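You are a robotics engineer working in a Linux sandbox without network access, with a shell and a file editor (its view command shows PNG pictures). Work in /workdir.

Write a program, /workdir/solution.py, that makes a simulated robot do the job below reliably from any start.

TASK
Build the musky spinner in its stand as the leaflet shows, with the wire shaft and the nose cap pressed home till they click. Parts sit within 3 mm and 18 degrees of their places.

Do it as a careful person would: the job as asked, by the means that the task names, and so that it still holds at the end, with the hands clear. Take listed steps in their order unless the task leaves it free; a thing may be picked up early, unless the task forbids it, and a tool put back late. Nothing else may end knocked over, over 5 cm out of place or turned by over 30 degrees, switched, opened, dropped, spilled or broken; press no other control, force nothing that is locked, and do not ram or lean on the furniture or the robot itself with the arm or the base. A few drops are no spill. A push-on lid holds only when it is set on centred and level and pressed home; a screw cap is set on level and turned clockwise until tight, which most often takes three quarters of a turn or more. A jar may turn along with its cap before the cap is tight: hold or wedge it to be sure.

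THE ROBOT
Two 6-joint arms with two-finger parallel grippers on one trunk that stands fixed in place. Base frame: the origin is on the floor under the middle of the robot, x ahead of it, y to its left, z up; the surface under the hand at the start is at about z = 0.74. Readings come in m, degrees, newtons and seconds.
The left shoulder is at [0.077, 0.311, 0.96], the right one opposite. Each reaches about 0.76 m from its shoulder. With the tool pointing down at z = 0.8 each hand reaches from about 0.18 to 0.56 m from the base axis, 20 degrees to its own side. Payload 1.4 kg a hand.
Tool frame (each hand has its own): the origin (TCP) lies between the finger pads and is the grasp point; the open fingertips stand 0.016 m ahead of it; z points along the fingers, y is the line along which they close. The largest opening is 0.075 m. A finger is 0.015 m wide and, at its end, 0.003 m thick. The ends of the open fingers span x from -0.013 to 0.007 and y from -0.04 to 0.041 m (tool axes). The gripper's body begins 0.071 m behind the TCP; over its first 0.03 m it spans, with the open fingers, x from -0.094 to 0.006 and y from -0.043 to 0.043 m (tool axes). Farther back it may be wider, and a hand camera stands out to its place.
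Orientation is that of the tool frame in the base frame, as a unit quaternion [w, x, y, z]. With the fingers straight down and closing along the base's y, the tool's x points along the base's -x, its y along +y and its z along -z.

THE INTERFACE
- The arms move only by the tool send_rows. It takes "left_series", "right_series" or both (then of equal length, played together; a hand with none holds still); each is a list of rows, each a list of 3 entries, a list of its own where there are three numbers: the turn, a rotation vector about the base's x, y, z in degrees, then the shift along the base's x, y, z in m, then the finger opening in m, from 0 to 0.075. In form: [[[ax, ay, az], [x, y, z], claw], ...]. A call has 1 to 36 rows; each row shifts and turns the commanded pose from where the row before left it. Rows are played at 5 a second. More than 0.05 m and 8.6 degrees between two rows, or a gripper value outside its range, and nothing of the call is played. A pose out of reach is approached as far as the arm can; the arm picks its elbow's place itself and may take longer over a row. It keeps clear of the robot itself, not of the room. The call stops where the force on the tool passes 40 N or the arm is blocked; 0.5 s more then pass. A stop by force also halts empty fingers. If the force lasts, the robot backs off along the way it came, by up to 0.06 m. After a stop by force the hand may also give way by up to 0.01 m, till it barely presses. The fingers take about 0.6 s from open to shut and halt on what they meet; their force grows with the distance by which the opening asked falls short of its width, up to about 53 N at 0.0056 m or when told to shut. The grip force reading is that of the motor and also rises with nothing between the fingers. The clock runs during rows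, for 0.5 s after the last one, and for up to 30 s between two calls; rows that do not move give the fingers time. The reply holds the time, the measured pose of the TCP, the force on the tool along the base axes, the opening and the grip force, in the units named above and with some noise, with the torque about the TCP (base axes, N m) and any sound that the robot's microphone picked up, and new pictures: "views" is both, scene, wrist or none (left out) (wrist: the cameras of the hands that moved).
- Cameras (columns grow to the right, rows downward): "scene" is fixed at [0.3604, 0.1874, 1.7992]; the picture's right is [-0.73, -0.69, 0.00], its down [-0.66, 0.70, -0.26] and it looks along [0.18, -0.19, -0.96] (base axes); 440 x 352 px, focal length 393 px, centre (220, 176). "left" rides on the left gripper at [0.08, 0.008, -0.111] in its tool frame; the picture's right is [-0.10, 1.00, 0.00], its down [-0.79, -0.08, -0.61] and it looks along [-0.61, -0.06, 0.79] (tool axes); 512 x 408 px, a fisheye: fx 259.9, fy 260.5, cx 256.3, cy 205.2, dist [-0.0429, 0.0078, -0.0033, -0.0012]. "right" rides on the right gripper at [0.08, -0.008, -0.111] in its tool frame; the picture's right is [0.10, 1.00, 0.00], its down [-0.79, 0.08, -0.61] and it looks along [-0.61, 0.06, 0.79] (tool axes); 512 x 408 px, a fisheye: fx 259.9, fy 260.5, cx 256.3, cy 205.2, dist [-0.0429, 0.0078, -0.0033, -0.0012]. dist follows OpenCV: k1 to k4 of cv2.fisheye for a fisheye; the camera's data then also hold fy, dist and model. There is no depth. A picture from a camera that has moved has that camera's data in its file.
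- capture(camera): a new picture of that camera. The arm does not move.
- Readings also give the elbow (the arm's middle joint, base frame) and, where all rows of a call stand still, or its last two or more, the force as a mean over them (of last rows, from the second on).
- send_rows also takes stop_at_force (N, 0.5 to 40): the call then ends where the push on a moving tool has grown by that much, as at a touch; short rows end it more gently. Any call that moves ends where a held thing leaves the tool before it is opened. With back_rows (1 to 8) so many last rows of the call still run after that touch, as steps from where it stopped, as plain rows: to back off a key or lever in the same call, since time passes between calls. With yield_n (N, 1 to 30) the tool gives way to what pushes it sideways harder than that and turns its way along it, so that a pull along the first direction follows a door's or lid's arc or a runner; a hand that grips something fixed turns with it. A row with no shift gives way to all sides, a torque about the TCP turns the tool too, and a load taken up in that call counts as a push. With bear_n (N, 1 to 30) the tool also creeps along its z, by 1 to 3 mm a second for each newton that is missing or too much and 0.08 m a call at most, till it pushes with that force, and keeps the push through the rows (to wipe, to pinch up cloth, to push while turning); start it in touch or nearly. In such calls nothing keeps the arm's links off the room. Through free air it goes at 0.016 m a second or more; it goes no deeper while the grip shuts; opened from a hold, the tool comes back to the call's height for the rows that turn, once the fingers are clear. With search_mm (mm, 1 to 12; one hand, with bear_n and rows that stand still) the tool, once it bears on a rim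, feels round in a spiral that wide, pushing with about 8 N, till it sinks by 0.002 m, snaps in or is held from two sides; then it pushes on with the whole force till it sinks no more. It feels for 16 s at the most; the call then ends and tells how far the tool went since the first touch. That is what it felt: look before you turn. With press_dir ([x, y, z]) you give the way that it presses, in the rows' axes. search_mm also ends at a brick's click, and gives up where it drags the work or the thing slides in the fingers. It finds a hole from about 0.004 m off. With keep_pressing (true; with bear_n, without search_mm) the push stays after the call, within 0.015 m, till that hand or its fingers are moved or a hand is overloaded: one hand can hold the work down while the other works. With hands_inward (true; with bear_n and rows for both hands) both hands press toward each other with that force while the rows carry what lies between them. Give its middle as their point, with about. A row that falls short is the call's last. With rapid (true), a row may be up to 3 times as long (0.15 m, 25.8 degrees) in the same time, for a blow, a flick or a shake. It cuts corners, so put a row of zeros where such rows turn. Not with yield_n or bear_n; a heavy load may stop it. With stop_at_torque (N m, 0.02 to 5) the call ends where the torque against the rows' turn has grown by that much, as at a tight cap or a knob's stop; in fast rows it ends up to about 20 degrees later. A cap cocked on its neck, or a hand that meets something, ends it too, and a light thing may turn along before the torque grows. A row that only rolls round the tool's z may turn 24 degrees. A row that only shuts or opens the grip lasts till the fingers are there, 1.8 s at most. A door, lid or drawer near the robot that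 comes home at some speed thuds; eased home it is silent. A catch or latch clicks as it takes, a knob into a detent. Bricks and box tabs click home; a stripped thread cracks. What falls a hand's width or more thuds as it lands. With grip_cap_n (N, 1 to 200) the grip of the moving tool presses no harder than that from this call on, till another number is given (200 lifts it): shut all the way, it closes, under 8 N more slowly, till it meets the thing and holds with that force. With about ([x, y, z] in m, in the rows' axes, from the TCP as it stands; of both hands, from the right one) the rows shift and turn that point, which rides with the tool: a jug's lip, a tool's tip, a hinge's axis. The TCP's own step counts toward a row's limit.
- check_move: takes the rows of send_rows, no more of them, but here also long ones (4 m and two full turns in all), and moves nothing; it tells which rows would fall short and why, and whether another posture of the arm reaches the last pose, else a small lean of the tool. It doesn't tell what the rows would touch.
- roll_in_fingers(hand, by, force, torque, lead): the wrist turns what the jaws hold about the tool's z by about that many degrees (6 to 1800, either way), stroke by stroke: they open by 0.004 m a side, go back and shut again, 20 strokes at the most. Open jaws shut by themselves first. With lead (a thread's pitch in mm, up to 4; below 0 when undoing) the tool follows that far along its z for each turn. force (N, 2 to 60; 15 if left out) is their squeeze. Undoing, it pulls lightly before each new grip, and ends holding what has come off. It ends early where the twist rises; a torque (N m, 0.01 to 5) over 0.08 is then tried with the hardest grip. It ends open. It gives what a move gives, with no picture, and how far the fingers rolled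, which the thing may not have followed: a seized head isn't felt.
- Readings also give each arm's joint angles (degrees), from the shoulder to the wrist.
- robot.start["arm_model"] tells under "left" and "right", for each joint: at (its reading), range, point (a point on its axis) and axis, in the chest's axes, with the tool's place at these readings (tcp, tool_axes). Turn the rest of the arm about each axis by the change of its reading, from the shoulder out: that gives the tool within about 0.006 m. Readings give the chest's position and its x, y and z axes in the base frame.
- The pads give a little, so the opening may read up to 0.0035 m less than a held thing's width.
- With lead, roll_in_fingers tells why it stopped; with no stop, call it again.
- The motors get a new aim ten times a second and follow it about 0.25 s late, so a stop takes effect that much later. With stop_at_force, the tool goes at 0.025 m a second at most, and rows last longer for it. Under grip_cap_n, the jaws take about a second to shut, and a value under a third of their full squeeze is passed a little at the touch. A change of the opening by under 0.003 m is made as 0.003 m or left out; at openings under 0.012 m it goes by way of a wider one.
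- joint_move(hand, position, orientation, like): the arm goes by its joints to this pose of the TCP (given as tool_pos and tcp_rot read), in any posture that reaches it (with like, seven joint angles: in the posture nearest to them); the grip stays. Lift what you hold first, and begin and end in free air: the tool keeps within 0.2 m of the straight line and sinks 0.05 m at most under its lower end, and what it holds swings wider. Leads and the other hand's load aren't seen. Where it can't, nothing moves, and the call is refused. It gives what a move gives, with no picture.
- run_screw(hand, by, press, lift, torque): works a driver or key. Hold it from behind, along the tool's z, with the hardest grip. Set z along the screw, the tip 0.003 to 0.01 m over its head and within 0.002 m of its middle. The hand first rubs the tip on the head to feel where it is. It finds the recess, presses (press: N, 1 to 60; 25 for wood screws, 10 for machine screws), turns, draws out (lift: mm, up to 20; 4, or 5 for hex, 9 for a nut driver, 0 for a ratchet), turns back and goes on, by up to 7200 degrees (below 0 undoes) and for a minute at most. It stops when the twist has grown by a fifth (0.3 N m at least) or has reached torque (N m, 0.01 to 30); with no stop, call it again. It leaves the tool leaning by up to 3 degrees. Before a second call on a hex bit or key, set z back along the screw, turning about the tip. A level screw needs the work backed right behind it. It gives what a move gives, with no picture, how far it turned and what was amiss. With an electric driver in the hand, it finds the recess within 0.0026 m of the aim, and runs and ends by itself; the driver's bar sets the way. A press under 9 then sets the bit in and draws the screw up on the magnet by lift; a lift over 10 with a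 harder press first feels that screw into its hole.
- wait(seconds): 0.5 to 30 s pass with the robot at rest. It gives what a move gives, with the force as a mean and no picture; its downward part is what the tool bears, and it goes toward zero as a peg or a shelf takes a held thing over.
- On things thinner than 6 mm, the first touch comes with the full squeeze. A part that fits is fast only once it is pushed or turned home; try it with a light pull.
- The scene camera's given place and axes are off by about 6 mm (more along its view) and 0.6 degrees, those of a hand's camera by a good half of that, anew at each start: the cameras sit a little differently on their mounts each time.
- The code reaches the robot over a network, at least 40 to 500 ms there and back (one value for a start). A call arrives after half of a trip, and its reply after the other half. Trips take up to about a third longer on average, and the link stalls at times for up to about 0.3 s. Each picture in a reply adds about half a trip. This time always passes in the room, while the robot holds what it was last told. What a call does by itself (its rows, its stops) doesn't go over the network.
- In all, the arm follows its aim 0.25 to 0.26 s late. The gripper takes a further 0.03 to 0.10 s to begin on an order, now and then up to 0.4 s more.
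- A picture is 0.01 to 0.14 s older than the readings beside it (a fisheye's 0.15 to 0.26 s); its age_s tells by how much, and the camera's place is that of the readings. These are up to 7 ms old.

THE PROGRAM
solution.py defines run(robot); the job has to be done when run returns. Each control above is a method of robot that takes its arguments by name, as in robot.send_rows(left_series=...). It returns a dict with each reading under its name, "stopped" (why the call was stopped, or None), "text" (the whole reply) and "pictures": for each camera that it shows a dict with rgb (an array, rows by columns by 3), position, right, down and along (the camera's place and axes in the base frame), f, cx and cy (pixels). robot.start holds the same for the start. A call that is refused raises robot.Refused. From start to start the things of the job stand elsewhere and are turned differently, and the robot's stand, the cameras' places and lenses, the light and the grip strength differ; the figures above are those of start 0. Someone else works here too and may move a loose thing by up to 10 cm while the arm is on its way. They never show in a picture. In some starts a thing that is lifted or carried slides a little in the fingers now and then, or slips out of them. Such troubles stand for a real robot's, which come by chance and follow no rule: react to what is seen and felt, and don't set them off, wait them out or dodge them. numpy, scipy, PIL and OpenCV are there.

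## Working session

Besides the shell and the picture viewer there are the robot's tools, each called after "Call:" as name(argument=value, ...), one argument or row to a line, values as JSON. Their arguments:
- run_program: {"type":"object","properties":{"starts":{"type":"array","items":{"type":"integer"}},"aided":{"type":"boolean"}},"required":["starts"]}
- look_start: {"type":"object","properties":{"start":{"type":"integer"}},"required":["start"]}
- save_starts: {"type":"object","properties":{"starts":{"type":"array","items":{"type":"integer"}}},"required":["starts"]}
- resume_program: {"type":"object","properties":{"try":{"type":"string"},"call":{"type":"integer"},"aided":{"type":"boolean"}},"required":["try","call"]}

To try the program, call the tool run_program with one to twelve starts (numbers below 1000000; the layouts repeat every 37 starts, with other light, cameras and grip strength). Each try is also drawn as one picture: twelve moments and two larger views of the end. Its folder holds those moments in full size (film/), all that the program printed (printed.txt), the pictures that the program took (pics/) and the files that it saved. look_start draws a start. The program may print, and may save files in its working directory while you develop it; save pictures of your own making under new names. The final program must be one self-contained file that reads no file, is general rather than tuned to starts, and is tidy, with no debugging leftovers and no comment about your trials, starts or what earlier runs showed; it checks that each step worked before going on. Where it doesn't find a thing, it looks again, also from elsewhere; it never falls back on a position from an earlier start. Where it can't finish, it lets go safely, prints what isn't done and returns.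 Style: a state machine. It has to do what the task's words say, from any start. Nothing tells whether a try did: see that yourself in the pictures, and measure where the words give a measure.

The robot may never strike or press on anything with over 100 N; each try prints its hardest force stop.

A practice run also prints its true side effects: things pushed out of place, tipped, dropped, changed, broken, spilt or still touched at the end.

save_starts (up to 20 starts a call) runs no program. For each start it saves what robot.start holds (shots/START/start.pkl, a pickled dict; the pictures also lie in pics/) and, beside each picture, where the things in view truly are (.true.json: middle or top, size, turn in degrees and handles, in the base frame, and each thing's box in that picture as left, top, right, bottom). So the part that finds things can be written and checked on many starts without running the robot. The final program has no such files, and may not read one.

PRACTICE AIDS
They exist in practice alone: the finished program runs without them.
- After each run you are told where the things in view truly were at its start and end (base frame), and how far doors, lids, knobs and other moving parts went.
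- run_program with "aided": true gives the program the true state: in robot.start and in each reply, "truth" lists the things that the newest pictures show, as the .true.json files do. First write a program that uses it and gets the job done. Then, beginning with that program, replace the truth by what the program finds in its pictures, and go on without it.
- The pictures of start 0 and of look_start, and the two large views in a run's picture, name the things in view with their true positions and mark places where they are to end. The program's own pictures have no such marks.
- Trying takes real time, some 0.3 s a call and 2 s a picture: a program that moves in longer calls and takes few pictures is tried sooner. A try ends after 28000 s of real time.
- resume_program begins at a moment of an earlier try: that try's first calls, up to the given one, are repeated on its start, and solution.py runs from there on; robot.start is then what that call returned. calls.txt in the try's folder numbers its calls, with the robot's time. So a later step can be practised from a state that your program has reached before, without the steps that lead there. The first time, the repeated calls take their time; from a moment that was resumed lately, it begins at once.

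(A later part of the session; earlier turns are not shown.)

```bash
cd /workdir && cat src/e_bench.py
```

```text
# ---------------------------------------------------------------- what is where

# Places to look at, mirrored for the right hand, and from how many sides.
ON_BOARD = ((-0.09, 0.19, 1), (0.09, 0.22, 2), (0.11, 0.03, 2), (-0.07, 0.03, 1))
OFF_BOARD = ((-0.2, 0.08, 2), (-0.17, 0.26, 1), (0.0, 0.3, 2), (0.19, 0.25, 2), (0.2, 0.08, 2))


def coloured(view, colour):
    """Which pixels have that colour; None for the greys, which only their outlines tell from the ground."""
    r, g, b = cv2.split(view.image + 6)
    tests = {'red': lambda: (r > 2 * g) & (r > 1.8 * b) & (g < 1.45 * b) & (r > 40),
             'green': lambda: (g > 1.3 * r) & (g > 1.5 * b) & (g > 35),
             'purple': lambda: (b > 1.5 * g) & (r > 1.15 * g) & (b > 35),
             'orange': lambda: (r > 1.55 * g) & (g > 1.45 * b) & (r > 40),
             'brass': lambda: (r > 1.05 * g) & (r < 1.55 * g) & (g > 1.7 * b) & (r > 40)}
    return tests[colour]() if colour in tests else None


def colour_spots(view):
    """Directions, in the camera's frame, of the red, green and purple spots of a picture."""
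    spots = {}
    for colour in ('red', 'green', 'purple'):
        _, _, stats, centres = cv2.connectedComponentsWithStats(coloured(view, colour).astype(np.uint8))
        spots[colour] = np.vstack([view.directions(centres[1:][stats[1:, 4] >= 8]), [0, 0, -1]])
    return spots


def spot_misses(view, camera):
    """For each coloured part of the kit: how far the nearest spot of its colour is from where it should show."""
    misses = []
    for design in (GREEN, FIRST_RED, SECOND_RED, BULLET, SHAFT):
        away = view.spots[design.pieces[0].colour] - unit(apply(inverse(camera), design.seat + UP * design.height / 2))
        misses.append(away[np.argmin((away * away).sum(1))])
    return np.array(misses)


def resting(design, place, R):
    """The pose of a part that rests, turned like that, with the middle of its coloured portion over a place."""
    middle = R @ design.mark.mean(0) * [1, 1, 0]
    return pose(np.append(place[:2], float(ground(place)) - (design.points @ R[2]).min()) - middle, R)


def middle_of(design, T):
    return apply(T, design.mark.mean(0))


def skin_of(pieces, T):
    return apply(T, np.vstack([piece.skin for piece in pieces]))


class Bench:
    """The two hands and all that they know of the things on the table."""

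    def __init__(self, robot):
        self.robot = robot
        self.hands = [Hand(robot, 'left'), Hand(robot, 'right')]
        self.things = {d: Body(d.pieces, pose(d.seat)) for d in LEAFLET if d.seat is not None}
        self.pegs = Body(PEGS, pose())
        self.missing = dict.fromkeys([STAND, SKIRT, LARGE_SPOON, SMALL_SPOON])
        self.views = []

    def other(self, hand):
        return self.hands[hand is self.hands[0]]

    def place(self, design, T):
        """Notes where a thing is; the stand stays upright and keeps what is built on it."""
        if design is STAND:
            T = pose([*T[:2, 3], float(ground(T[:3, 3]))])
        self.things[design] = Body(self.things[design].pieces if design in self.things else design.pieces, T)
        self.missing.pop(design, None)

    def lose(self, design, near):
        """Notes that a thing has to be looked for, and where to begin."""
        self.missing[design] = np.array([near[0], near[1], 0.01])
        if design is not STAND:
            self.things.pop(design, None)

    def scenery(self, *without):
        """The known things as bodies that stay where they are in a fit; only those on their pegs count in it."""
        return [self.pegs] + [Body(b.pieces, b.T, weight=self.seated(d)) for d, b in self.things.items()
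                              if d not in without]

    def seated(self, design):
        return design.seat is not None and np.linalg.norm(self.things[design].p - design.seat) < 2 * MM

    def obstacles(self, *without):
        return np.vstack([skin_of(b.pieces, b.T) for b in self.scenery(*without)])

    def room(self, hand, opening=None, without=(), alone=False, careful=False, cargo=True, extra=()):
        """careful: keep above all loose things, as some of them have not been found yet."""
        points = np.vstack([self.obstacles(*without), *extra])
        if not alone:
            other = self.other(hand)
            points = np.vstack([points, other.cloud()])
            if other.held:
                points = np.vstack([points, skin_of(other.held.pieces, other.T @ other.held.T)])
        load = skin_of(hand.held.pieces, hand.held.T) if hand.held and cargo else None
        return Room(hand, points, hand.opening if opening is None else opening, load, 0.065 if careful else -1.0)

    def travel(self, hand, goal, speed=0.035, without=(), **options):
        """Takes a hand to joint angles by a clear way, parking the other one if that is in the way."""
        hand.drift = pose()
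        for attempt in range(2):
            room = self.room(hand, max(hand.opening, hand.claw), without, careful=bool(self.missing))
            way = room.route(goal) if room.of_arm(goal) > 2 * MM else None
            if way:
                return hand.follow(way, speed, **options)
            if attempt == 0:
                self.park(self.other(hand))
        raise Trouble(f'no clear way for the {hand.name} hand')

    def park(self, hand):
        goal, hand.drift = np.radians([-12, -5, 100, 50, 90, 0]), pose()
        if np.abs(hand.q - goal).max() > 5 * DEG:
            way = self.room(hand, max(hand.opening, hand.claw)).route(goal)
            if way is None:
                raise Trouble(f'no clear way to park the {hand.name} hand')
            hand.follow(way, 0.04)

    # -- finding the board and the errors of the arms

    def first_look(self):
        """Pictures from poses that are high and near enough to be safe before anything is known."""
        self.views = []

        def go(hand, x, y, z, heading, pitch, roll, **options):
            s = hand.side
            q = hand.chain.solve(pose([x, 0.05 + s * y, z], tool_axes(s * heading * DEG, pitch * DEG, s * roll * DEG)))
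            return hand.follow([q], 0.04, hold=2, **options)

        for hand in self.hands:
            for pitch in (65, 78, 50):
                go(hand, 0.37, 0.3 - 0.05 * hand.side, 1.05, 0, pitch, 0)
                if hand.find_mount():
                    break
            else:
                raise Trouble(f'the {hand.name} camera does not show the fingers clearly')
        for hand in self.hands:
            for spot in ((.34, .26, .93, -40, 28, 18), (.29, .2, 1.0, -15, 3, 0), (.37, .07, .93, -12, 22, -22),
                         (.28, .03, .95, -40, 10, 0), (.35, .16, .99, 15, 12, 22), (.36, .22, .92, -5, 15, -20)):
                self.views.append(hand.view(go(hand, *spot, picture=True)))
            go(hand, 0.27, 0.38, 1.02, 0, 20, 0)

    def find_board(self):
        """Places the board, and with it both arms, by the kit's coloured parts."""
        for view in self.views:
            view.spots = colour_spots(view)

        def support(shift):
            misses = np.vstack([spot_misses(v, shifted(v.T, -shift)) for v in self.views])
            return np.exp(-0.5 * (misses ** 2).sum(1) / 0.07 ** 2).sum()

        origin = max(grid(0.24, 0.03) + [0.48, 0.05, 0.749], key=support)
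        for hand in self.hands:
            hand.origin, hand.errors = origin, Hand.USUAL.copy()
            views = [v for v in self.views if v.hand is hand]

            def misses(errors):
                return np.vstack([spot_misses(v, hand.tool_at(v.q, v.play, errors) @ hand.mount) for v in views])

            for width in (0.09, 0.05, 0.025, 0.012):
                weight = 3 / width / (1 + (misses(hand.errors) ** 2).sum(1, keepdims=True) / width ** 2)
                hand.calibrate(lambda errors: (misses(errors) * weight).ravel(), 2)
            if (np.linalg.norm(misses(hand.errors), axis=1) < 0.015).sum() < 2 * len(views):
                raise Trouble('the kit is not in sight')

    def register(self, view, shift=0.7 * MM, turn=0.15 * DEG, reaches=(3, 2, 1.5), loose=(), without=()):
        """Corrects a view's pose by the known things in it; loose bodies are fitted along with it."""
        view.tool = view.hand.tool_at(view.q, view.play)
        view.T = view.tool @ view.hand.mount
        view.own[0].T = view.tool
        view.loosen([shift] * 3 + [turn] * 3)
        known = self.scenery(*without) + [Body(board_edges(view.p), pose(), weight=0.3)]
        fit([view], known + list(loose), reaches)
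        view.own[0].T = view.T @ inverse(view.hand.mount)
        view.matched = sum(b.seen[0, 1] for b in known[:-1])
        view.covariance = view.basis @ np.linalg.inv(view.information) @ view.basis.T
        view.loosen([0] * 6)
        return view

    def refine_arms(self, reaches):
        """Fits the arms' errors to the outlines of the kit in all pictures so far."""
        for hand in self.hands:
            views = [self.register(v, 4 * MM, 1 * DEG, reaches) for v in self.views if v.hand is hand]
            views = [v for v in views if v.matched > 40]
            if len(views) < 4:
                raise Trouble('the kit does not show clearly')
            floor = np.diag([0.4 * MM] * 3 + [0.07 * DEG] * 3) ** 2
            roots = [np.linalg.cholesky(np.linalg.inv(4 * v.covariance + floor)).T for v in views]
            hand.calibrate(lambda errors: np.concatenate([
                root @ difference(hand.tool_at(v.q, v.play, errors) @ hand.mount, v.T)
                for v, root in zip(views, roots)]))
        for view in self.views:
            self.register(view)

    # -- looking

    def vantage(self, point, hands, seen_from=(), distances=(0.2, 0.26, 0.34), elevations=(50, 35, 65), dip=20,
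                without=(), extra=()):
        """A hand and its joint angles for a clear view of a point, from a side not yet used.

        dip: how far under the camera's axis the point is to show. extra: more points to keep clear of."""
        options = []
        for hand, turn, (i, distance), (j, elevation) in itertools.product(
                hands, range(-90, 91, 15), enumerate(distances), enumerate(elevations)):
            heading = hand.bearing(point) + turn * DEG
            sight = yawed(heading) @ [math.cos(elevation * DEG), 0, -math.sin(elevation * DEG)]
            apart = [angle_between(sight, s) / DEG for s in seen_from]
            sameness = max([0] + [max(60 - a, 2 * (a - 75)) for a in apart])
            options.append((abs(turn) / 60 + 0.6 * i + 0.3 * j + sameness / 12 + 4 * hand.span(point), len(options),
                            hand, heading, sight, distance, elevation))
        rooms = {hand: self.room(hand, alone=True, careful=bool(self.missing), extra=extra) for hand in hands}
        solids = self.obstacles(*without) - point
        for _, _, hand, heading, sight, distance, elevation in sorted(options):
            along = -solids @ sight
            if ((along > 0.02) & (np.linalg.norm(solids + along[:, None] * sight, axis=1) < 0.008)).sum() > 3:
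                continue
            R = tool_axes(heading, (53 + dip - elevation) * DEG)
            q = hand.solve(pose(point - distance * sight - R @ hand.mount[:3, 3], R))
            if q is not None and rooms[hand].of_arm(q) > 0.015:
                return hand, q
        return None

    def look_at(self, point, count=2, hands=None, **options):
        """Registered views of a point from different sides."""
        views = []
        for _ in range(count):
            choice = self.vantage(point, hands or [hand for hand in self.hands if not hand.held],
                                  [unit(point - v.p) for v in views], **options)
            if choice:
                hand, q = choice
                hand.claw = 0.075
                views.append(self.register(hand.view(self.travel(hand, q, picture=True)),
                                           without=options.get('without', ())))
        return views

    def scan(self, spots):
        """Views of these places of both halves of the table, so many of each."""
        views = []
        for side, (x, y, count) in itertools.product(self.hands, spots):
            views += self.look_at(np.array([x, y * side.side, 0.01]), count, None if side.held else [side],
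                                  distances=(0.24, 0.3, 0.38))
        return views

    # -- finding a part

    def evidence(self, design, view):
        """Per pixel: how much it looks like the part, and whether it shows anything but known things."""
        like = coloured(view, design.colour)
        free = np.ones(view.image.shape[:2], np.uint8)
        for body in self.scenery(design) + view.own:
            for piece in body.pieces:
                o = Outline(view, body, piece, 5.0)
                if len(o.X):
                    corners = np.round(o.polygon).astype(np.int32)
                    cv2.polylines(free, [corners], False, 0, 8)
                    if piece.kind == 'solid':
                        cv2.fillPoly(free, [corners], 0)
        if like is None:
            smooth = cv2.GaussianBlur(view.image, (0, 0), 0.6)
            slope = np.linalg.norm(np.dstack([cv2.Sobel(smooth, -1, i, 1 - i, scale=0.25) for i in (0, 1)]), axis=2)
            like = np.clip(slope / (view.grain + 0.035 * smooth.mean(2)) - 0.8, 0, 1)
            for corners in (RIM, RIM + UP * TABLE):
                cv2.polylines(free, [view.trace(corners)], True, 0, 6)
            cv2.polylines(free, [view.trace(LABEL)], True, 0, 6)
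            cv2.fillPoly(free, [view.trace(LABEL)], 0)
            free *= cv2.fillPoly(np.zeros_like(free), [view.trace(FIELD)], 1)
        return np.dstack([like * free, free]).astype(np.float32)

    def likely_places(self, design, views, count):
        """Places where the views agree that there is something like the part."""
        step = 3 * MM
        X = np.stack(np.meshgrid(np.arange(-0.18, 0.23, step), np.arange(-0.3, 0.295, step), [0.0], indexing='ij'),
                     -1)[:, :, 0]
        size = np.ptp(design.mark, axis=0)
        heights = [0.03, 0.05] if design is STAND else np.array([0.3, 0.7]) * size.min()
        total = np.zeros(X.shape[:2] + (len(heights), 2))
        for view in views:
            image = self.evidence(design, view)
            for k, height in enumerate(heights):
                X[..., 2] = ground(X) + height
                uv = view.project(X)
                nearness = np.minimum(1, 0.25 / np.linalg.norm(X - view.p, axis=2)) ** 2
                total[:, :, k] += view.sample(uv, image) * (view.inside(uv, 8) * nearness)[..., None]
        score = ((total[..., 0] / (total[..., 1] + 0.1 * len(views))) ** 2).sum(2)
        score = cv2.GaussianBlur(score, (0, 0), size.max() / 5 / step)
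        places = []
        for _ in range(count):
            places.append(X.reshape(-1, 3)[score.argmax()].copy())
            score[np.linalg.norm((X - places[-1])[..., :2], axis=2) < 0.03] = -1
        return places

    def loosened(self, design, T, shift=3 * MM, turn=6 * DEG):
        """A body for a part at about T, free in the ways in which it can differ from that."""
        pieces = self.things[design].pieces if design in self.things else design.pieces
        if not design.bladed and T[2, 2] > 0.99:
            return Body(pieces, T, [shift, shift, shift / 4, turn / 6, turn / 6, 0])
        return Body(pieces, T, [shift] * 3 + [turn, turn, turn * design.bladed], T[:3, :3])

    def best_views(self, views, point, count):
        """The views that show a point best, from different sides."""
        def worth(view):
            ray = unit(apply(inverse(view.T), [point]))
            hidden = any(np.isfinite(o.meets(ray)[0]) for o in view.own_outlines())
            return (view.inside(view.project(point), 12) and not hidden) / np.linalg.norm(point - view.p)

        worths, chosen = {v: worth(v) for v in views}, []
        while len(chosen) < count and worths and max(worths.values()) > 0:
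            chosen.append(max(worths, key=worths.get))
            for v in worths:
                worths[v] *= min(1, angle_between(point - v.p, point - chosen[-1].p) / (40 * DEG))
            del worths[chosen[-1]]
        return chosen

    def identify(self, design, views, place):
        """The part's best fit round a place, and how well it matches."""
        views = self.best_views(views, place, 4)
        others = [Body([p for p in b.pieces if np.linalg.norm(apply(b.T, p.points.mean(0)) - place) < 0.15],
                       b.T, weight=0) for b in self.scenery(design)]
        offsets, guesses = grid(0.024, 0.002), []
        if design.seat is not None and np.linalg.norm((design.seat - place)[:2]) < 0.025:
            guesses.append((1.0, pose(design.seat)))
        for tilt in design.rests:
            step = 3 if design is SHAFT else 12
            for yaw in range(0, 360, step) if tilt else range(0, 180, step) if design.bladed else [0]:
                T = resting(design, place, yawed(yaw * DEG) @ rot([tilt * DEG, 0, 0]))
                score = sweep(views[:3], Body(design.pieces, T), offsets, others)
                guesses.append((score.max(), shifted(T, offsets[score.argmax()])))
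        best = (0.0, None)
        for _, T in sorted(guesses, key=lambda g: -g[0])[:3]:
            body = self.loosened(design, T, 4 * MM, 8 * DEG)
            fit(views, [body] + others, (5, 4, 3))
            fit([copy.copy(v).loosen([0.5 * MM] * 3 + [0.1 * DEG] * 3) for v in views], [body] + others, (3, 2, 1.5))
            if match(body) > best[0]:
                best = (match(body), body)
        return best

    def search(self, design, views):
        """The part's best fit anywhere on or beside the board, and how well it matches."""
        best = (0.0, None)
        for place in self.likely_places(design, views, 5):
            best = max(best, self.identify(design, views, place), key=lambda found: found[0])
            if best[0] > 0.65:
                break
        return best

    def locate(self, design):
        """Looks for a missing thing: round its last place, then all over the board, then beside it."""
        if self.missing[design] is not None:
            self.views += self.look_at(self.missing[design], distances=(0.3, 0.26, 0.36), without=[design])
        for spots in ((), ON_BOARD, OFF_BOARD):
            self.views += self.scan(spots)
            quality, body = self.search(design, self.views)
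            if 0.25 < quality < 0.7:
                self.views += self.look_at(middle_of(design, body.T), without=[design])
                quality, body = self.search(design, self.views)
            if quality > 0.55:
                return self.place(design, body.T)
        self.views = []
        raise Trouble(f'the {design.name} is nowhere to be seen')

    def measure(self, design):
        """Places a loose thing exactly, by two close views."""
        T = self.things[design].T
        views = self.look_at(middle_of(design, T), distances=(0.17, 0.21, 0.26, 0.34), without=[design])
        body = self.loosened(design, T, 2 * MM, 5 * DEG)
        others = [Body(b.pieces, b.T, weight=0) for b in self.scenery(design)]
        fit(views, [body] + others, (5, 3))
        fit([v.loosen([0.4 * MM] * 3 + [0.08 * DEG] * 3) for v in views], [body] + others, (3, 2, 1.5))
        if match(body) < 0.55:
            self.lose(design, T[:3, 3])
            raise Trouble(f'the {design.name} is not where it was')
        self.place(design, body.T)
```

```bash
cd /workdir && cat src/f_plan.py
```

```text
# ---------------------------------------------------------------- how to hold a part and where to put it

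STANDOFF, LIFT, EASE = 30 * MM, 36 * MM, 4 * MM
TANG = 18.5 * MM
TIP = STAND.height + WIRE_LENGTH


def seat_height(design):
    """The height of a part's foot over the stand's foot, once it is built in."""
    if design is NOSE:
        return TIP - 13 * MM
    return STAND.height + sum(d.height for d in LEAFLET[:LEAFLET.index(design)])


def entry_height(design):
    """The height of a part's foot when it begins to enter."""
    return STAND.height + TANG if design is SHAFT else TIP


def hover_height(design):
    """The height of a part's foot at which all of it is well above what it goes onto."""
    return (STAND.height if design is SHAFT else TIP) - design.points[:, 2].min() + 16 * MM


def release_height(design, held):
    """How far down a part can be carried before the wire's tip comes near the palm."""
    seat = seat_height(design) + (0 if design in PRESSED else 2.5 * MM)
    along = np.arange(0, TIP - seat, 2 * MM)
    near = PALM.distance(apply(held, along[:, None] * UP)) < 6 * MM
    return TIP - along[near.argmax()] if near.any() and design is not SHAFT else seat


class Grasp:
    """A way for one hand to take a part: the tool's axes R, and the point of the part that the pads meet.

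    normal: that of the blade, if one is pinched. held: the part's pose in the tool's frame once it is gripped."""

    def __init__(self, hand, R, part, point, width, normal=None):
        self.hand, self.point, self.width, self.normal = hand, point, width, normal
        self.opening = width + (13 if normal is None else 17) * MM
        T = pose(apply(part, point) - R @ PAD, R)
        tips = apply(T, [(x, y * (self.opening / 2 + 0.002), 0.0137) for x in (-0.0045, 0.007) for y in (-1, 1)])
        self.short = max(0, (ground(tips) + 0.8 * MM - tips[:, 2]).max() / -R[2, 2])
        self.T = backed(T, self.short)
        self.approach = inverse(part) @ self.T
        self.held = self.closed(inverse(self.approach))
        self.q = self.cost = None

    def closed(self, held):
        """Where the closing fingers take a part that lies like this between them."""
        point, R = apply(held, self.point), np.eye(3)
        if self.normal is not None:
            normal = held[:3, :3] @ self.normal
            R = turn_onto(normal * np.sign(normal[1]), [0, 1, 0])
        return pose(point * [1, 0, 1], R) @ pose(-point) @ held


def body_grasps(hand, design, part, rolls):
    """Grasps across a part's bore, each with a cost."""
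    for azimuth, (rank, lean), roll in itertools.product(range(0, 360, 10), enumerate(design.leans), rolls):
        R = part[:3, :3] @ tool_axes(azimuth * DEG, lean * DEG, roll * DEG)
        if R[2, 2] < -0.42 and abs(R[2, 1]) < 0.4:
            cost = 3 * abs(R[2, 1]) + (0.25 * rank if part[2, 2] > 0.7 else abs(lean - 85) / 30)
            yield cost, Grasp(hand, R, part, UP * design.pinch_height, design.width)


def blade_grasps(hand, design, part):
    """Grasps of the blades of a lying spoon, which stand on edge, each with a cost."""
    for blade in design.pieces[1:]:
        middle = blade.points.mean(0)
        along, _, normal = np.linalg.svd(blade.points - middle)[2]
        heading = yaw_of(part[:3, :3] @ along)
        for shift, turn, pitch, roll in itertools.product((0, -0.007, 0.007), (0, -18, 18, 180, 162, 198),
                                                          (0, 15, 28, 38, 46, 52, 58), (0, -15, 15, -30, 30, 180)):
            R = tool_axes(heading + turn * DEG, pitch * DEG, roll * DEG)
            askew = math.acos(min(1, abs(R[:, 1] @ part[:3, :3] @ normal))) / DEG
            if askew < 38 and (roll < 180 or pitch < 40):
                yield (1 + (askew / 15) ** 2 + abs(shift) / 0.01 + pitch / 60,
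                       Grasp(hand, R, part, middle + shift * along + 2 * MM * part[2, :3], 1.5 * MM, normal))


class Planner:
    """Chooses grasps and places that the arms can reach without touching anything."""

    def __init__(self, bench):
        self.bench = bench
        self.spoon_yaw = None

    def grasps(self, design, part, suits=None):
        """Clear grasps of a part at that pose, the best first.

        suits gives a further cost for building the part in, or None; without it any grasp will do."""
        options = []
        for hand in self.bench.hands:
            if hand.span(part[:3, 3]) < 0.78:
                options += body_grasps(hand, design, part, (0,) if suits else (0, 180))
                if not suits and design.bladed and part[2, 2] < 0.7:
                    options += blade_grasps(hand, design, part)
        queue = [(cost, k, grasp) for k, (cost, grasp) in enumerate(options)
                 if grasp.short < 2.6 * MM and grasp.hand.span(apply(grasp.T, [-0.044, 0, -0.167])) < 0.63]
        heapq.heapify(queue)
        itself = [skin_of(self.bench.things[design].pieces, part)]
        room = functools.cache(lambda hand, opening: self.bench.room(hand, opening, [design], alone=True, extra=itself))
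        while queue:
            cost, k, grasp = heapq.heappop(queue)
            if grasp.cost is not None:
                yield grasp
                continue
            reached = grasp.q is not None
            further = (suits(grasp) if suits else 0) if reached else self.reach(grasp, room(grasp.hand, grasp.opening))
            if further is not None:
                grasp.cost = cost + further if reached else None
                heapq.heappush(queue, (cost + further, k, grasp))

    @staticmethod
    def reach(grasp, room):
        """Sets the joint angles just short of a grasp; gives a cost for posture and narrow gaps, or None."""
        hand, q = grasp.hand, grasp.hand.solve(grasp.T)
        if q is None or min(room.of_tool(backed(grasp.T, s), EASE) for s in (0.008, 0.018)) < 4.5 * MM:
            return None
        ready = hand.solve(backed(grasp.T, STANDOFF), q)
        if ready is None or hand.solve(shifted(grasp.T, LIFT * UP), q) is None:
            return None
        gaps = np.array([room.of_arm(q, EASE), room.of_arm(ready)]) / MM
        if gaps[0] < 4.5 or gaps[1] < 8:
            return None
        grasp.q = ready
        return hand.chain.strain(q) + 0.5 * q[1] ** 2 + np.maximum(0, [9, 16] - gaps) @ [0.25, 0.12]

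    # -- at the stand

    def yaws(self, design):
        """The turns about the wire that suit a part, each with a cost: the spoons hang in line, left to right."""
        if design is LARGE_SPOON:
            return [((side + off) * DEG, abs(off) / 20) for side in (90, -90) for off in (0, -6, 6, -12, 12)]
        if design is SMALL_SPOON:
            along = math.pi / 2 if self.spoon_yaw is None else self.spoon_yaw
            return [(along + side + off * DEG, abs(off) / 4) for side in (0, math.pi) for off in (0, -5, 5)]
        return [(a * DEG, 0) for a in range(0, 360, 10)]

    def turn_at_stand(self, design, hand, held):
        """The best turn about the wire for a held part, and its cost; None if it cannot be built in like that."""
        place, lowest = self.bench.things[STAND].p, release_height(design, held)
        options = []
        for yaw, extra in self.yaws(design):
            poses = [pose(place + UP * z, yawed(yaw)) @ inverse(held) for z in (hover_height(design), lowest)]
            swerve = abs(wrap(yaw_of(poses[0][:3, 2] + poses[0][:3, 0]) - hand.bearing(place)))
            if swerve < 80 * DEG:
                options.append((extra + swerve ** 2, yaw, poses))
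        room = self.bench.room(hand, design.width + 13 * MM, [design, STAND], alone=True, cargo=False,
                               extra=[STAND.pieces[1].skin + place])
        for cost, yaw, poses in sorted(options, key=lambda option: option[0]):
            postures = [hand.solve(T) for T in poses]
            if all(q is not None for q in postures) and room.of_arm(postures[1]) > 8 * MM:
                return yaw, cost + max(hand.chain.strain(q) for q in postures) + (lowest - seat_height(design)) / 0.1
        return None

    def building_grasp(self, design, part):
        """The best grasp with which a part at that pose can be built in, or None."""
        def suits(grasp):
            turn = self.turn_at_stand(design, grasp.hand, grasp.held)
            return turn and turn[1]

        return next(self.grasps(design, part, suits), None)

    def post(self, watcher, point, facing, elevations, swept):
        """Joint angles from which a hand sees a point closely while the other one works there, or None.

        facing: the heading of the working hand. swept: the points that it passes through."""
        room = self.bench.room(watcher, 0.075, alone=True, extra=swept)
        options = []
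        for turn, distance, (rank, elevation), aside in itertools.product(
                range(45, 140, 10), (0.19, 0.215, 0.25, 0.3), enumerate(elevations), (0, -20, 20)):
            cost = abs(turn - 103) / 20 + distance / 0.03 + 0.4 * rank + abs(aside) / 40
            options.append((cost, facing - watcher.side * turn * DEG, distance, elevation * DEG, aside * DEG))
        for _, heading, distance, elevation, aside in sorted(options):
            sight = yawed(heading) @ [math.cos(elevation), 0, -math.sin(elevation)]
            R = tool_axes(heading + aside, (56 if aside else 50) * DEG - elevation)
            T = pose(point - distance * sight - R @ watcher.mount[:3, 3], R)
            q = watcher.solve(T) if room.of_tool(T) > 0.014 else None
            if q is not None and room.of_arm(q) > 0.014:
                return q
        return None

    # -- setting things elsewhere

    def awkwardness(self, places):
        """How far places of the stand lie outside the range in which both arms work well."""
        spans = np.array([hand.span(places) for hand in self.bench.hands])
        return np.maximum(spans - 0.5, 0.4 - spans).max(0)

    def clearance(self, places, *without):
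        """The level distance from places to the nearest thing."""
        return cKDTree(self.bench.obstacles(*without)[:, :2]).query(np.asarray(places)[..., :2])[0]

    def stand_place(self):
        """Where the stand should be, preferring places that are free of loose parts."""
        places = np.array([(x, y, 0) for x in range(-112, 100, 8) for y in range(-56, 57, 8)]) * MM
        places = places[self.clearance(places, STAND, SKIRT, LARGE_SPOON, SMALL_SPOON) > 0.066]
        cost = (self.awkwardness(places) + 0.025 * (self.clearance(places, STAND) < 0.07)
                + 0.05 * np.linalg.norm(places - self.bench.things[STAND].p, axis=1))
        return places[cost.argmin()]

    def free_places(self, design, near, hands, reserved=None):
        """Roomy places on the board within easy reach, the best first."""
        places = np.array([(x, y, 0) for x in range(-135, 136, 15) for y in range(-240, 241, 15)]) * MM
        gaps = self.clearance(places, design)
        if reserved is not None:
            gaps = np.minimum(gaps, np.linalg.norm(places - reserved, axis=1) - 0.06)
        spans = np.min([np.abs(hand.span(places) - 0.42) for hand in hands], 0)
        cost = spans / 0.1 + np.linalg.norm(places - near, axis=1) / 0.5 - np.minimum(gaps, 0.07) / 0.02
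        cost[gaps < 0.038] = np.inf
        chosen = []
        while len(chosen) < 6 and np.isfinite(cost.min()):
            chosen.append(places[cost.argmin()])
            cost[np.linalg.norm(places - chosen[-1], axis=1) < 0.04] = np.inf
        return chosen

    def can_set_down(self, design, grasp, T):
        postures = [grasp.hand.solve(T)]
        if postures[0] is None:
            return False
        postures += [grasp.hand.solve(P, postures[0]) for P in (backed(T, STANDOFF), shifted(T, LIFT * UP))]
        room = self.bench.room(grasp.hand, grasp.opening, [design], alone=True, cargo=False)
        return all(q is not None and room.of_arm(q, EASE) > 4.5 * MM for q in postures)

    def shift(self, design, places, good=lambda part: True):
        """A grasp of a thing and the tool's pose that sets it down at one of the places so that it is good."""
        part = self.bench.things[design].T
        grasps = list(itertools.islice(self.grasps(design, part), 16))
        tilt = min(design.rests, key=lambda a: abs(a * DEG - angle_between(part[:3, 2], UP)))
        if tilt == 0:
            level = yawed(yaw_of(part[:3, 0]))
        else:
            axis = unit(part[:3, 2] * [1, 1, 0]) * math.sin(tilt * DEG) + UP * math.cos(tilt * DEG)
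            level = turn_onto(part[:3, 2], axis) @ part[:3, :3]
        options = []
        for (rank, place), turn in itertools.product(enumerate(places), range(-180, 180, 20)):
            target = resting(design, place, yawed(turn * DEG) @ level)
            outward = min(self.bench.hands, key=lambda hand: hand.span(place)).bearing(place)
            askew = abs(wrap(yaw_of(target[:3, 2]) - outward)) if tilt else 0
            options.append((askew + 0.3 * rank + abs(turn) / 200, len(options), target))
        for _, _, target in sorted(options):
            grasp = next((g for g in grasps if self.can_set_down(design, g, target @ inverse(g.held))), None)
            if grasp and good(target):
                return grasp, target @ inverse(grasp.held)
        if not grasps or design is STAND:
            raise Trouble(f'the {design.name} cannot be taken')
        return grasps[0], self.drop_off(design, grasps[0], grasps[0].held)

    def drop_off(self, design, grasp, held):
        """The tool's pose that lets a part go just over a free place, however it sits in the fingers."""
        hand = grasp.hand
        points = np.vstack([hand.hull(grasp.opening), apply(held, design.points)])
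        for place, pitch, turn in itertools.product(self.free_places(design, grasp.T[:3, 3], [hand]),
                                                    (40, 20, 0), (0, 40, -40)):
            R = tool_axes(hand.bearing(place) + turn * DEG, pitch * DEG)
            T = pose(place - R @ PAD * [1, 1, 0] + UP * (5 * MM - (points @ R[2]).min()), R)
            if self.can_set_down(design, grasp, T):
                return T
        raise Trouble(f'there is no room to put the {design.name} down')
```

```bash
cd /workdir && cat src/g_job.py
```

```text
# ---------------------------------------------------------------- the job

PROBES = np.array([0, 1.8, -1.8, 3.6, -3.6, 0, 5.2, -5.2]) * MM
PATIENCE = 8


class Job:
    """The state machine. Each state does one step, checks it and returns the next state.

    survey, find, arrange, then for each part: choose, fetch, offer, align, thread, lower, (press,) release, check;
    then inspect and finish. A thing that stands badly goes from fetch to set_down. Any trouble leads to recover."""

    def __init__(self, robot):
        self.bench = Bench(robot)
        self.planner = Planner(self.bench)
        self.surveyed, self.built, self.setbacks, self.faults = False, [], [], []
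        self.part = self.hand = self.grasp = self.target = None
        self.yaw, self.bias, self.probes, self.offers = 0.0, np.zeros(3), 0, 0

    def run(self):
        state = self.survey
        while state:
            state = self.advance(state)

    def advance(self, state):
        try:
            return state()
        except Trouble as trouble:
            print(f'{state.__name__}: {trouble}')
            self.setbacks.append(trouble)
            if state in (self.give_up, self.finish):
                return self.finish if state == self.give_up else self.report
            return self.recover if len(self.setbacks) < PATIENCE else self.give_up

    @property
    def stand(self):
        return self.bench.things[STAND]

    # -- getting ready

    def survey(self):
        bench = self.bench
        bench.first_look()
        bench.find_board()
        bench.refine_arms((6, 4, 3, 2, 1.5))
        bench.refine_arms((3, 2, 1.5))
        bench.views += bench.scan(ON_BOARD)
        bench.refine_arms((3, 2, 1.5))
        self.surveyed = True
        return self.find

    def find(self):
        for design in list(self.bench.missing):
            self.bench.locate(design)
        self.bench.views = []
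        return self.arrange

    def arrange(self):
        """Brings the stand to where both hands work well, and a spoon that could topple out of reach nearer."""
        bench, planner = self.bench, self.planner
        spoon = bench.things.get(LARGE_SPOON)
        place = planner.stand_place()
        if planner.awkwardness(self.stand.p) < max(0.03, planner.awkwardness(place) + 0.012):
            place = self.stand.p
        if spoon and spoon.T[2, 2] > 0.7 and min(hand.span(spoon.p) for hand in bench.hands) > 0.6:
            return self.make_way(LARGE_SPOON, place)
        if np.linalg.norm(place - self.stand.p) == 0:
            if not self.built:
                bench.measure(STAND)
            return self.choose
        for design, body in bench.things.items():
            gap = np.linalg.norm((skin_of(body.pieces, body.T) - place)[:, :2], axis=1).min()
            if design is not STAND and gap < 0.066:
                return self.make_way(design, place)
        bench.measure(STAND)
        self.part = STAND
        self.grasp, self.target = planner.shift(STAND, [place])
        return self.fetch

    def make_way(self, design, reserved):
        """Plans to set a loose part at a place that is easy to reach and clear of a reserved one."""
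        self.bench.measure(design)
        places = self.planner.free_places(design, self.bench.things[design].p, self.bench.hands, reserved)
        self.part = design
        self.grasp, self.target = self.planner.shift(design, places)
        return self.fetch

    # -- taking a part

    def choose(self):
        bench, planner = self.bench, self.planner
        if len(self.built) == len(LEAFLET):
            return self.inspect
        self.part = design = LEAFLET[len(self.built)]
        if not bench.seated(design):
            bench.measure(design)
        self.grasp, self.target = planner.building_grasp(design, bench.things[design].T), None
        if self.grasp is None:
            places = planner.free_places(design, bench.things[design].p, bench.hands)
            self.grasp, self.target = planner.shift(design, places, lambda T: planner.building_grasp(design, T))
        return self.fetch

    def fetch(self):
        bench, design, grasp = self.bench, self.part, self.grasp
        self.hand = hand = grasp.hand
        hand.claw, self.offers = grasp.opening, 0
        view = hand.view(bench.travel(hand, grasp.q, picture=True))
        part = bench.loosened(design, bench.things[design].T, 0.7 * MM, 1.5 * DEG)
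        bench.register(view, 1 * MM, 0.2 * DEG, (6, 4, 3, 2, 1.5), [part], [design])
        if match(part) < 0.4:
            bench.lose(design, part.p)
            raise Trouble(f'the {design.name} is not where it was')
        hand.drift = view.T @ inverse(hand.T @ hand.mount)
        goal = part.T @ grasp.approach
        hand.settle(backed(goal, 16 * MM), 2 * MM)
        hand.glide(backed(goal, 7 * MM), 0.003)
        hand.settle(goal)
        hand.held = Body(part.pieces, grasp.closed(inverse(hand.T) @ part.T))
        del bench.things[design]
        hand.grip(0, 20)
        hand.grip(0)
        if not self.holding():
            raise Trouble(f'the {design.name} is not between the fingers')
        start = hand.T
        hand.bear(design.weight)
        hand.glide(shifted(start, 10 * MM * UP), 0.002)
        self.fit_held([hand.view(hand.glide(shifted(start, LIFT * UP), 0.004, picture=True))], [])
        return self.offer if self.target is None else self.set_down

    def holding(self):
        hand = self.hand
        return hand.held is not None and hand.claw == 0 and abs(hand.opening - self.grasp.width) < 5 * MM

    def fit_held(self, views, others):
        """Fits the held part, which may have slid between the pads or turned about them.

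        The first view is the hand's own, which cannot judge depth; a bead does not show in any other."""
        hand, pieces = self.hand, self.hand.held.pieces
        views = views[:1] if self.part.tiny else views
        sight, across = unit((PAD - hand.mount[:3, 3]) * [1, 0, 1]), np.array([0.0, 1.0, 0.0])
        axes = hand.T[:3, :3] @ np.column_stack([sight, across, cross(sight, across)])
        others = [Body(b.pieces, b.T, weight=0) for b in others]

        def fitted(T):
            body = Body(pieces, T, [0.7 * MM * (len(views) > 1), 0.3 * MM, 1 * MM, 1 * DEG, 2 * DEG, 1 * DEG], axes)
            fit(views, [body] + others, (4, 2.5, 2, 1.5))
            return body

        part = fitted(hand.T @ hand.held.T)
        if min(match(part, k) for k in range(len(views))) < 0.7:
            T, pads = part.prior, hand.pads
            moves = [(axes[:, 2] * MM, np.zeros(3)), (np.zeros(3), axes[:, 1] * 3 * DEG), (axes[:, 0] * MM, np.zeros(3))]
            for shift, turn in 2 * moves[:1 if self.part.tiny else 1 + len(views)]:
                poses = [pose(pads + k * shift, rot(k * turn)) @ pose(-pads) @ T for k in range(-7, 8)]
                scores = [sum(support(v, Body(pieces, P), others) for v in views) for P in poses]
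                T = poses[np.argmax(scores * (1 - 0.002 * np.arange(-7, 8) ** 2))]
            part = max(part, fitted(T), key=match)
        self.seen = part
        if match(part) < 0.4:
            raise Trouble(f'the {self.part.name} does not show in the fingers')
        hand.held.T = inverse(hand.T) @ part.T

    def set_down(self):
        bench, hand, design = self.bench, self.hand, self.part
        above = hand.solve(shifted(self.target, LIFT * UP))
        bench.travel(hand, above, 0.015, hold=2)
        hand.settle(shifted(self.target, 10 * MM * UP), 3 * MM)
        hand.glide(shifted(self.target, -1 * MM * UP), 0.002, free=False, hold=2)
        hand.bear(0.0)
        self.let_go(hand.T @ hand.held.T)
        hand.glide(backed(hand.T, STANDOFF), 0.004)
        return self.arrange

    def let_go(self, T):
        """Opens the fingers, and notes that what they held is at T."""
        hand = self.hand
        self.bench.things[self.part] = hand.held
        self.bench.place(self.part, T)
        hand.held, hand.burden = None, 0.0
        hand.grip(self.grasp.opening)

    # -- building it in

    def tool_for(self, height):
        """The tool's pose that puts the held part on the stand's axis with its foot at that height."""
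        return self.stand.T @ pose(UP * height + self.bias, yawed(self.yaw)) @ inverse(self.hand.held.T)

    def offset(self):
        """How far the held part's leading end is aside from its way, the height of its foot, and its tilt."""
        T = inverse(self.stand.T) @ self.hand.T @ self.hand.held.T
        lead = apply(T, -UP * TANG * (self.part is SHAFT)) - self.bias
        return math.hypot(*lead[:2]), T[2, 3], angle_between(T[:3, 2], UP)

    def offer(self):
        """One hand brings the part over the stand while the other goes to watch it from the side."""
        bench, hand, design = self.bench, self.hand, self.part
        watcher = bench.other(hand)
        self.bias, self.probes, self.offers, hand.clicked = np.zeros(3), 0, self.offers + 1, False
        turn = self.planner.turn_at_stand(design, hand, hand.held.T)
        if turn is None:
            raise Trouble(f'the {design.name} cannot be brought to the stand')
        self.yaw = turn[0]
        above, below = (hand.solve(self.tool_for(z)) for z in (hover_height(design), release_height(design, hand.held.T)))
        top, elevations = (STAND.height, (20, 30, 40)) if design is SHAFT else (TIP, (-8, 2, 12))
        T = hand.tool_at(above)
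        post = self.planner.post(watcher, self.stand.p + UP * top, yaw_of(T[:3, 2] + T[:3, 0]),
                                 np.roll(elevations, 1 - self.offers),
                                 [hand.cloud(q) for q in np.linspace(above, below, 4)])
        if post is None:
            raise Trouble('there is no place to watch from')
        watcher.claw = 0.075
        bench.travel(watcher, post)
        bench.travel(hand, above, 0.025, hold=2)
        if np.abs(watcher.q - post).max() > 8 * DEG:
            bench.travel(watcher, post, hold=2)
        return self.align

    def observe(self, reaches, reply=None):
        """Fits the stand and the held part to both cameras' pictures, and corrects both hands' poses by that."""
        hand, watcher = self.hand, self.bench.other(self.hand)
        mine, theirs = hand.view(reply), watcher.view()
        theirs.loosen([1.2 * MM] * 3 + [0.2 * DEG] * 3)
        fingers, mine.own = Body(gripper(hand.opening), hand.T), []
        stand = Body(self.stand.pieces, self.stand.T, [2 * MM, 2 * MM, 1 * MM, 0.3 * DEG, 0.3 * DEG, 0])
        fit([mine, theirs], [fingers, stand, Body(hand.held.pieces, hand.T @ hand.held.T, weight=0)], reaches)
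        self.col = stand
        if min(match(stand, 0), match(stand, 1)) < 0.35:
            raise Trouble('the stand does not show where it should')
        watcher.drift = stand.prior @ inverse(stand.T) @ theirs.T @ inverse(theirs.prior) @ watcher.drift
        self.fit_held([mine, theirs.loosen([0] * 6)], [fingers, stand])
        hand.drift = stand.prior @ inverse(stand.T) @ hand.drift

    def align(self):
        """Comes down in stages, correcting at each."""
        hand, entry = self.hand, entry_height(self.part)
        self.observe((7, 5, 3, 2, 1.5))
        for stage, gap in enumerate((12, 7, 4, 4, 4, 4, 4, 4)):
            self.observe((4, 2.5, 2, 1.5), hand.glide(self.tool_for(entry + gap * MM), 0.003, picture=True))
            aside, _, tilt = self.offset()
            if stage and aside < (0.7 + 0.1 * stage) * MM and tilt < (2 + 0.3 * stage) * DEG:
                return self.thread
        raise Trouble(f'the {self.part.name} does not line up')

    def thread(self):
        """Sets the part on; where it stays up, it is tried a little nearer and farther."""
        hand, entry = self.hand, entry_height(self.part)
        depth = unit((hand.T[:3, :3] @ (PAD - hand.mount[:3, 3])) * [1, 1, 0])
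        hand.glide(self.tool_for(entry - 6 * MM), 0.0015, free=False, hold=2)
        if self.offset()[1] > entry - 3 * MM:
            hand.stir(1.8 * MM)
        if self.offset()[1] < entry - 2.5 * MM and self.is_on(depth):
            return self.lower
        hand.glide(self.tool_for(entry + 12 * MM), 0.002, hold=2)
        self.probes += 1
        if self.probes == len(PROBES):
            raise Trouble(f'the {self.part.name} does not go on')
        self.bias = PROBES[self.probes] * depth
        return self.align

    def is_on(self, depth):
        """Whether the part has gone on and not past: a bead is tugged both ways, the others are seen there."""
        hand, entry = self.hand, entry_height(self.part)
        hand.glide(self.tool_for(entry - 9 * MM), 0.0015, free=False, hold=2)
        if self.offset()[1] > entry - 5 * MM:
            return False
        if self.part.tiny:
            ends = [hand.sway([depth * s * MM for s in steps]) for steps in ((2, 4), (-3, -6, -8))]
            hand.sway([depth * 2 * MM, depth * 4 * MM])
            self.tugged = (ends[0] - ends[1]) @ depth
            return (ends[0] - ends[1]) @ depth < 4.5 * MM
        self.observe((3, 2, 1.5))
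        return self.offset()[0] < 3 * MM

    def lower(self):
        hand, design = self.hand, self.part
        height, end = self.offset()[1], release_height(design, hand.held.T)
        for stage in np.linspace(height, end, math.ceil(max(height - end, 1e-4) / 0.025) + 1)[1:]:
            hand.glide(self.tool_for(stage), 0.003, free=design not in PRESSED, hold=1)
        return self.press if design in PRESSED else self.release

    def press(self):
        """Pushes straight down in strokes that grow till the click is heard."""
        hand = self.hand
        rest, push = hand.aim, hand.give(-UP, hand.q)
        for peak in range(12, 34, 4):
            if not hand.clicked:
                rising = list(range(4, peak + 1, 4))
                hand.play_rows([rest + force * push for force in rising + rising[::-1] + [0]], hold=1)
        if not hand.clicked:
            raise Trouble(f'the {self.part.name} has not clicked')
        return self.release

    def release(self):
        hand = self.hand
        self.let_go(self.stand.T @ pose(UP * seat_height(self.part), yawed(self.yaw)))
        away = -unit((hand.T[:3, 2] + hand.T[:3, 0]) * [1, 1, 0]) + 0.3 * UP
        hand.glide(shifted(hand.T, 0.04 * away), 0.005, hold=2)
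        return self.check

    def fit_on_stand(self, views, parts):
        """Fits parts, given with their poses, to views of the stand; tells how each differs, or None if unseen."""
        bodies = [Body(d.pieces, T, [1 * MM, 1 * MM, 2.5 * MM, 1 * DEG, 1 * DEG, 6 * DEG * d.bladed]) for d, T in parts]
        stand = Body(self.stand.pieces if len(parts) == 1 else STAND.pieces, self.stand.T,
                     [1 * MM, 1 * MM, 0.5 * MM, 0.2 * DEG, 0.2 * DEG, 0])
        fit([view.loosen([0.7 * MM] * 3 + [0.15 * DEG] * 3) for view in views], bodies + [stand], (5, 3, 2, 1.5))
        self.seen = bodies
        return [difference(inverse(stand.T) @ b.T, inverse(stand.prior) @ b.prior) if match(b) > 0.5 else None
                for b in bodies]

    def check(self):
        """Sees that the part sits in its place, and from then on counts it as a piece of the stand."""
        bench, design = self.bench, self.part
        T = bench.things[design].T
        off, = self.fit_on_stand([hand.view() for hand in bench.hands], [(design, T)])
        if off is None:
            views = bench.look_at(middle_of(design, T), elevations=(15, 25, 5), without=[design, STAND])
            off, = self.fit_on_stand(views, [(design, T)])
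        if off is None:
            bench.lose(design, T[:3, 3])
            raise Trouble(f'the {design.name} is not on the stand')
        self.off = off
        if design in PRESSED and not self.hand.clicked:
            bench.place(design, shifted(T, off[:3]))
            raise Trouble(f'the {design.name} is not pressed home')
        local = inverse(self.stand.T) @ bench.things.pop(design).T @ pose(R=yawed(off[5]))
        self.stand.pieces = self.stand.pieces + [piece.placed(local) for piece in design.pieces]
        if design is LARGE_SPOON:
            self.planner.spoon_yaw = yaw_of(local[:3, 0])
        self.built.append((design, local))
        self.setbacks = []
        return self.choose

    # -- ending

    def inspect(self):
        """Looks at the whole spinner once more."""
        parts = [(design, self.stand.T @ local) for design, local in self.built]
        views = self.bench.look_at(self.stand.p + 0.17 * UP, distances=(0.24, 0.28, 0.33), elevations=(15, 25, 5),
                                   dip=12, without=[STAND])
        self.offs = self.fit_on_stand(views, parts)
        self.faults = [design for (design, _), off in zip(parts, self.offs) if off is None or abs(off[2]) > 3 * MM]
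        return self.finish

    def finish(self):
        for hand in self.bench.hands if self.surveyed else []:
            self.bench.park(hand)
        return self.report

    def report(self):
        undone = LEAFLET[len(self.built):]
        if undone:
            print('Not done; still to be built in:', ', '.join(design.name for design in undone))
        elif self.faults:
            print('Built, but not seen in place at the end:', ', '.join(design.name for design in self.faults))
        else:
            print('The spinner is built.')

    # -- when something goes wrong

    def over_stand(self):
        return self.part is not STAND and np.linalg.norm((self.hand.pads - self.stand.p)[:2]) < 0.02

    def recover(self):
        """Gets the working hand clear, and picks the step to go on from."""
        bench, hand = self.bench, self.hand
        if not self.surveyed:
            return self.survey
        if hand is None or hand.held is None:
            return self.find
        hand.play_rows([], hold=2)
        if not self.holding():
            if self.over_stand():
                return self.release
            hand.bear(0.0)
            self.let_go(hand.T @ hand.held.T)
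            bench.lose(self.part, hand.pads)
            if hand.pads[2] < 0.07:
                hand.glide(backed(hand.T, STANDOFF), 0.004)
            return self.find
        if self.over_stand():
            rise = hover_height(self.part) + 0.01 - self.offset()[1]
            hand.glide(shifted(hand.T, UP * max(rise, 1 * MM)), 0.003)
        if self.target is not None:
            return self.set_down
        if self.offers in (1, 2) and STAND not in bench.missing:
            bench.measure(STAND)
            return self.offer
        self.target = self.planner.drop_off(self.part, self.grasp, hand.held.T)
        return self.set_down

    def give_up(self):
        """Leaves what is in the hand on the wire if it is there, else on the board."""
        hand = self.hand
        if hand and hand.held:
            if self.over_stand() and self.offset()[1] < entry_height(self.part) - 4 * MM:
                self.release()
            else:
                self.target = self.target if self.part is STAND else self.planner.drop_off(self.part, self.grasp, hand.held.T)
                self.set_down()
        return self.finish


def run(robot):
    Job(robot).run()
```

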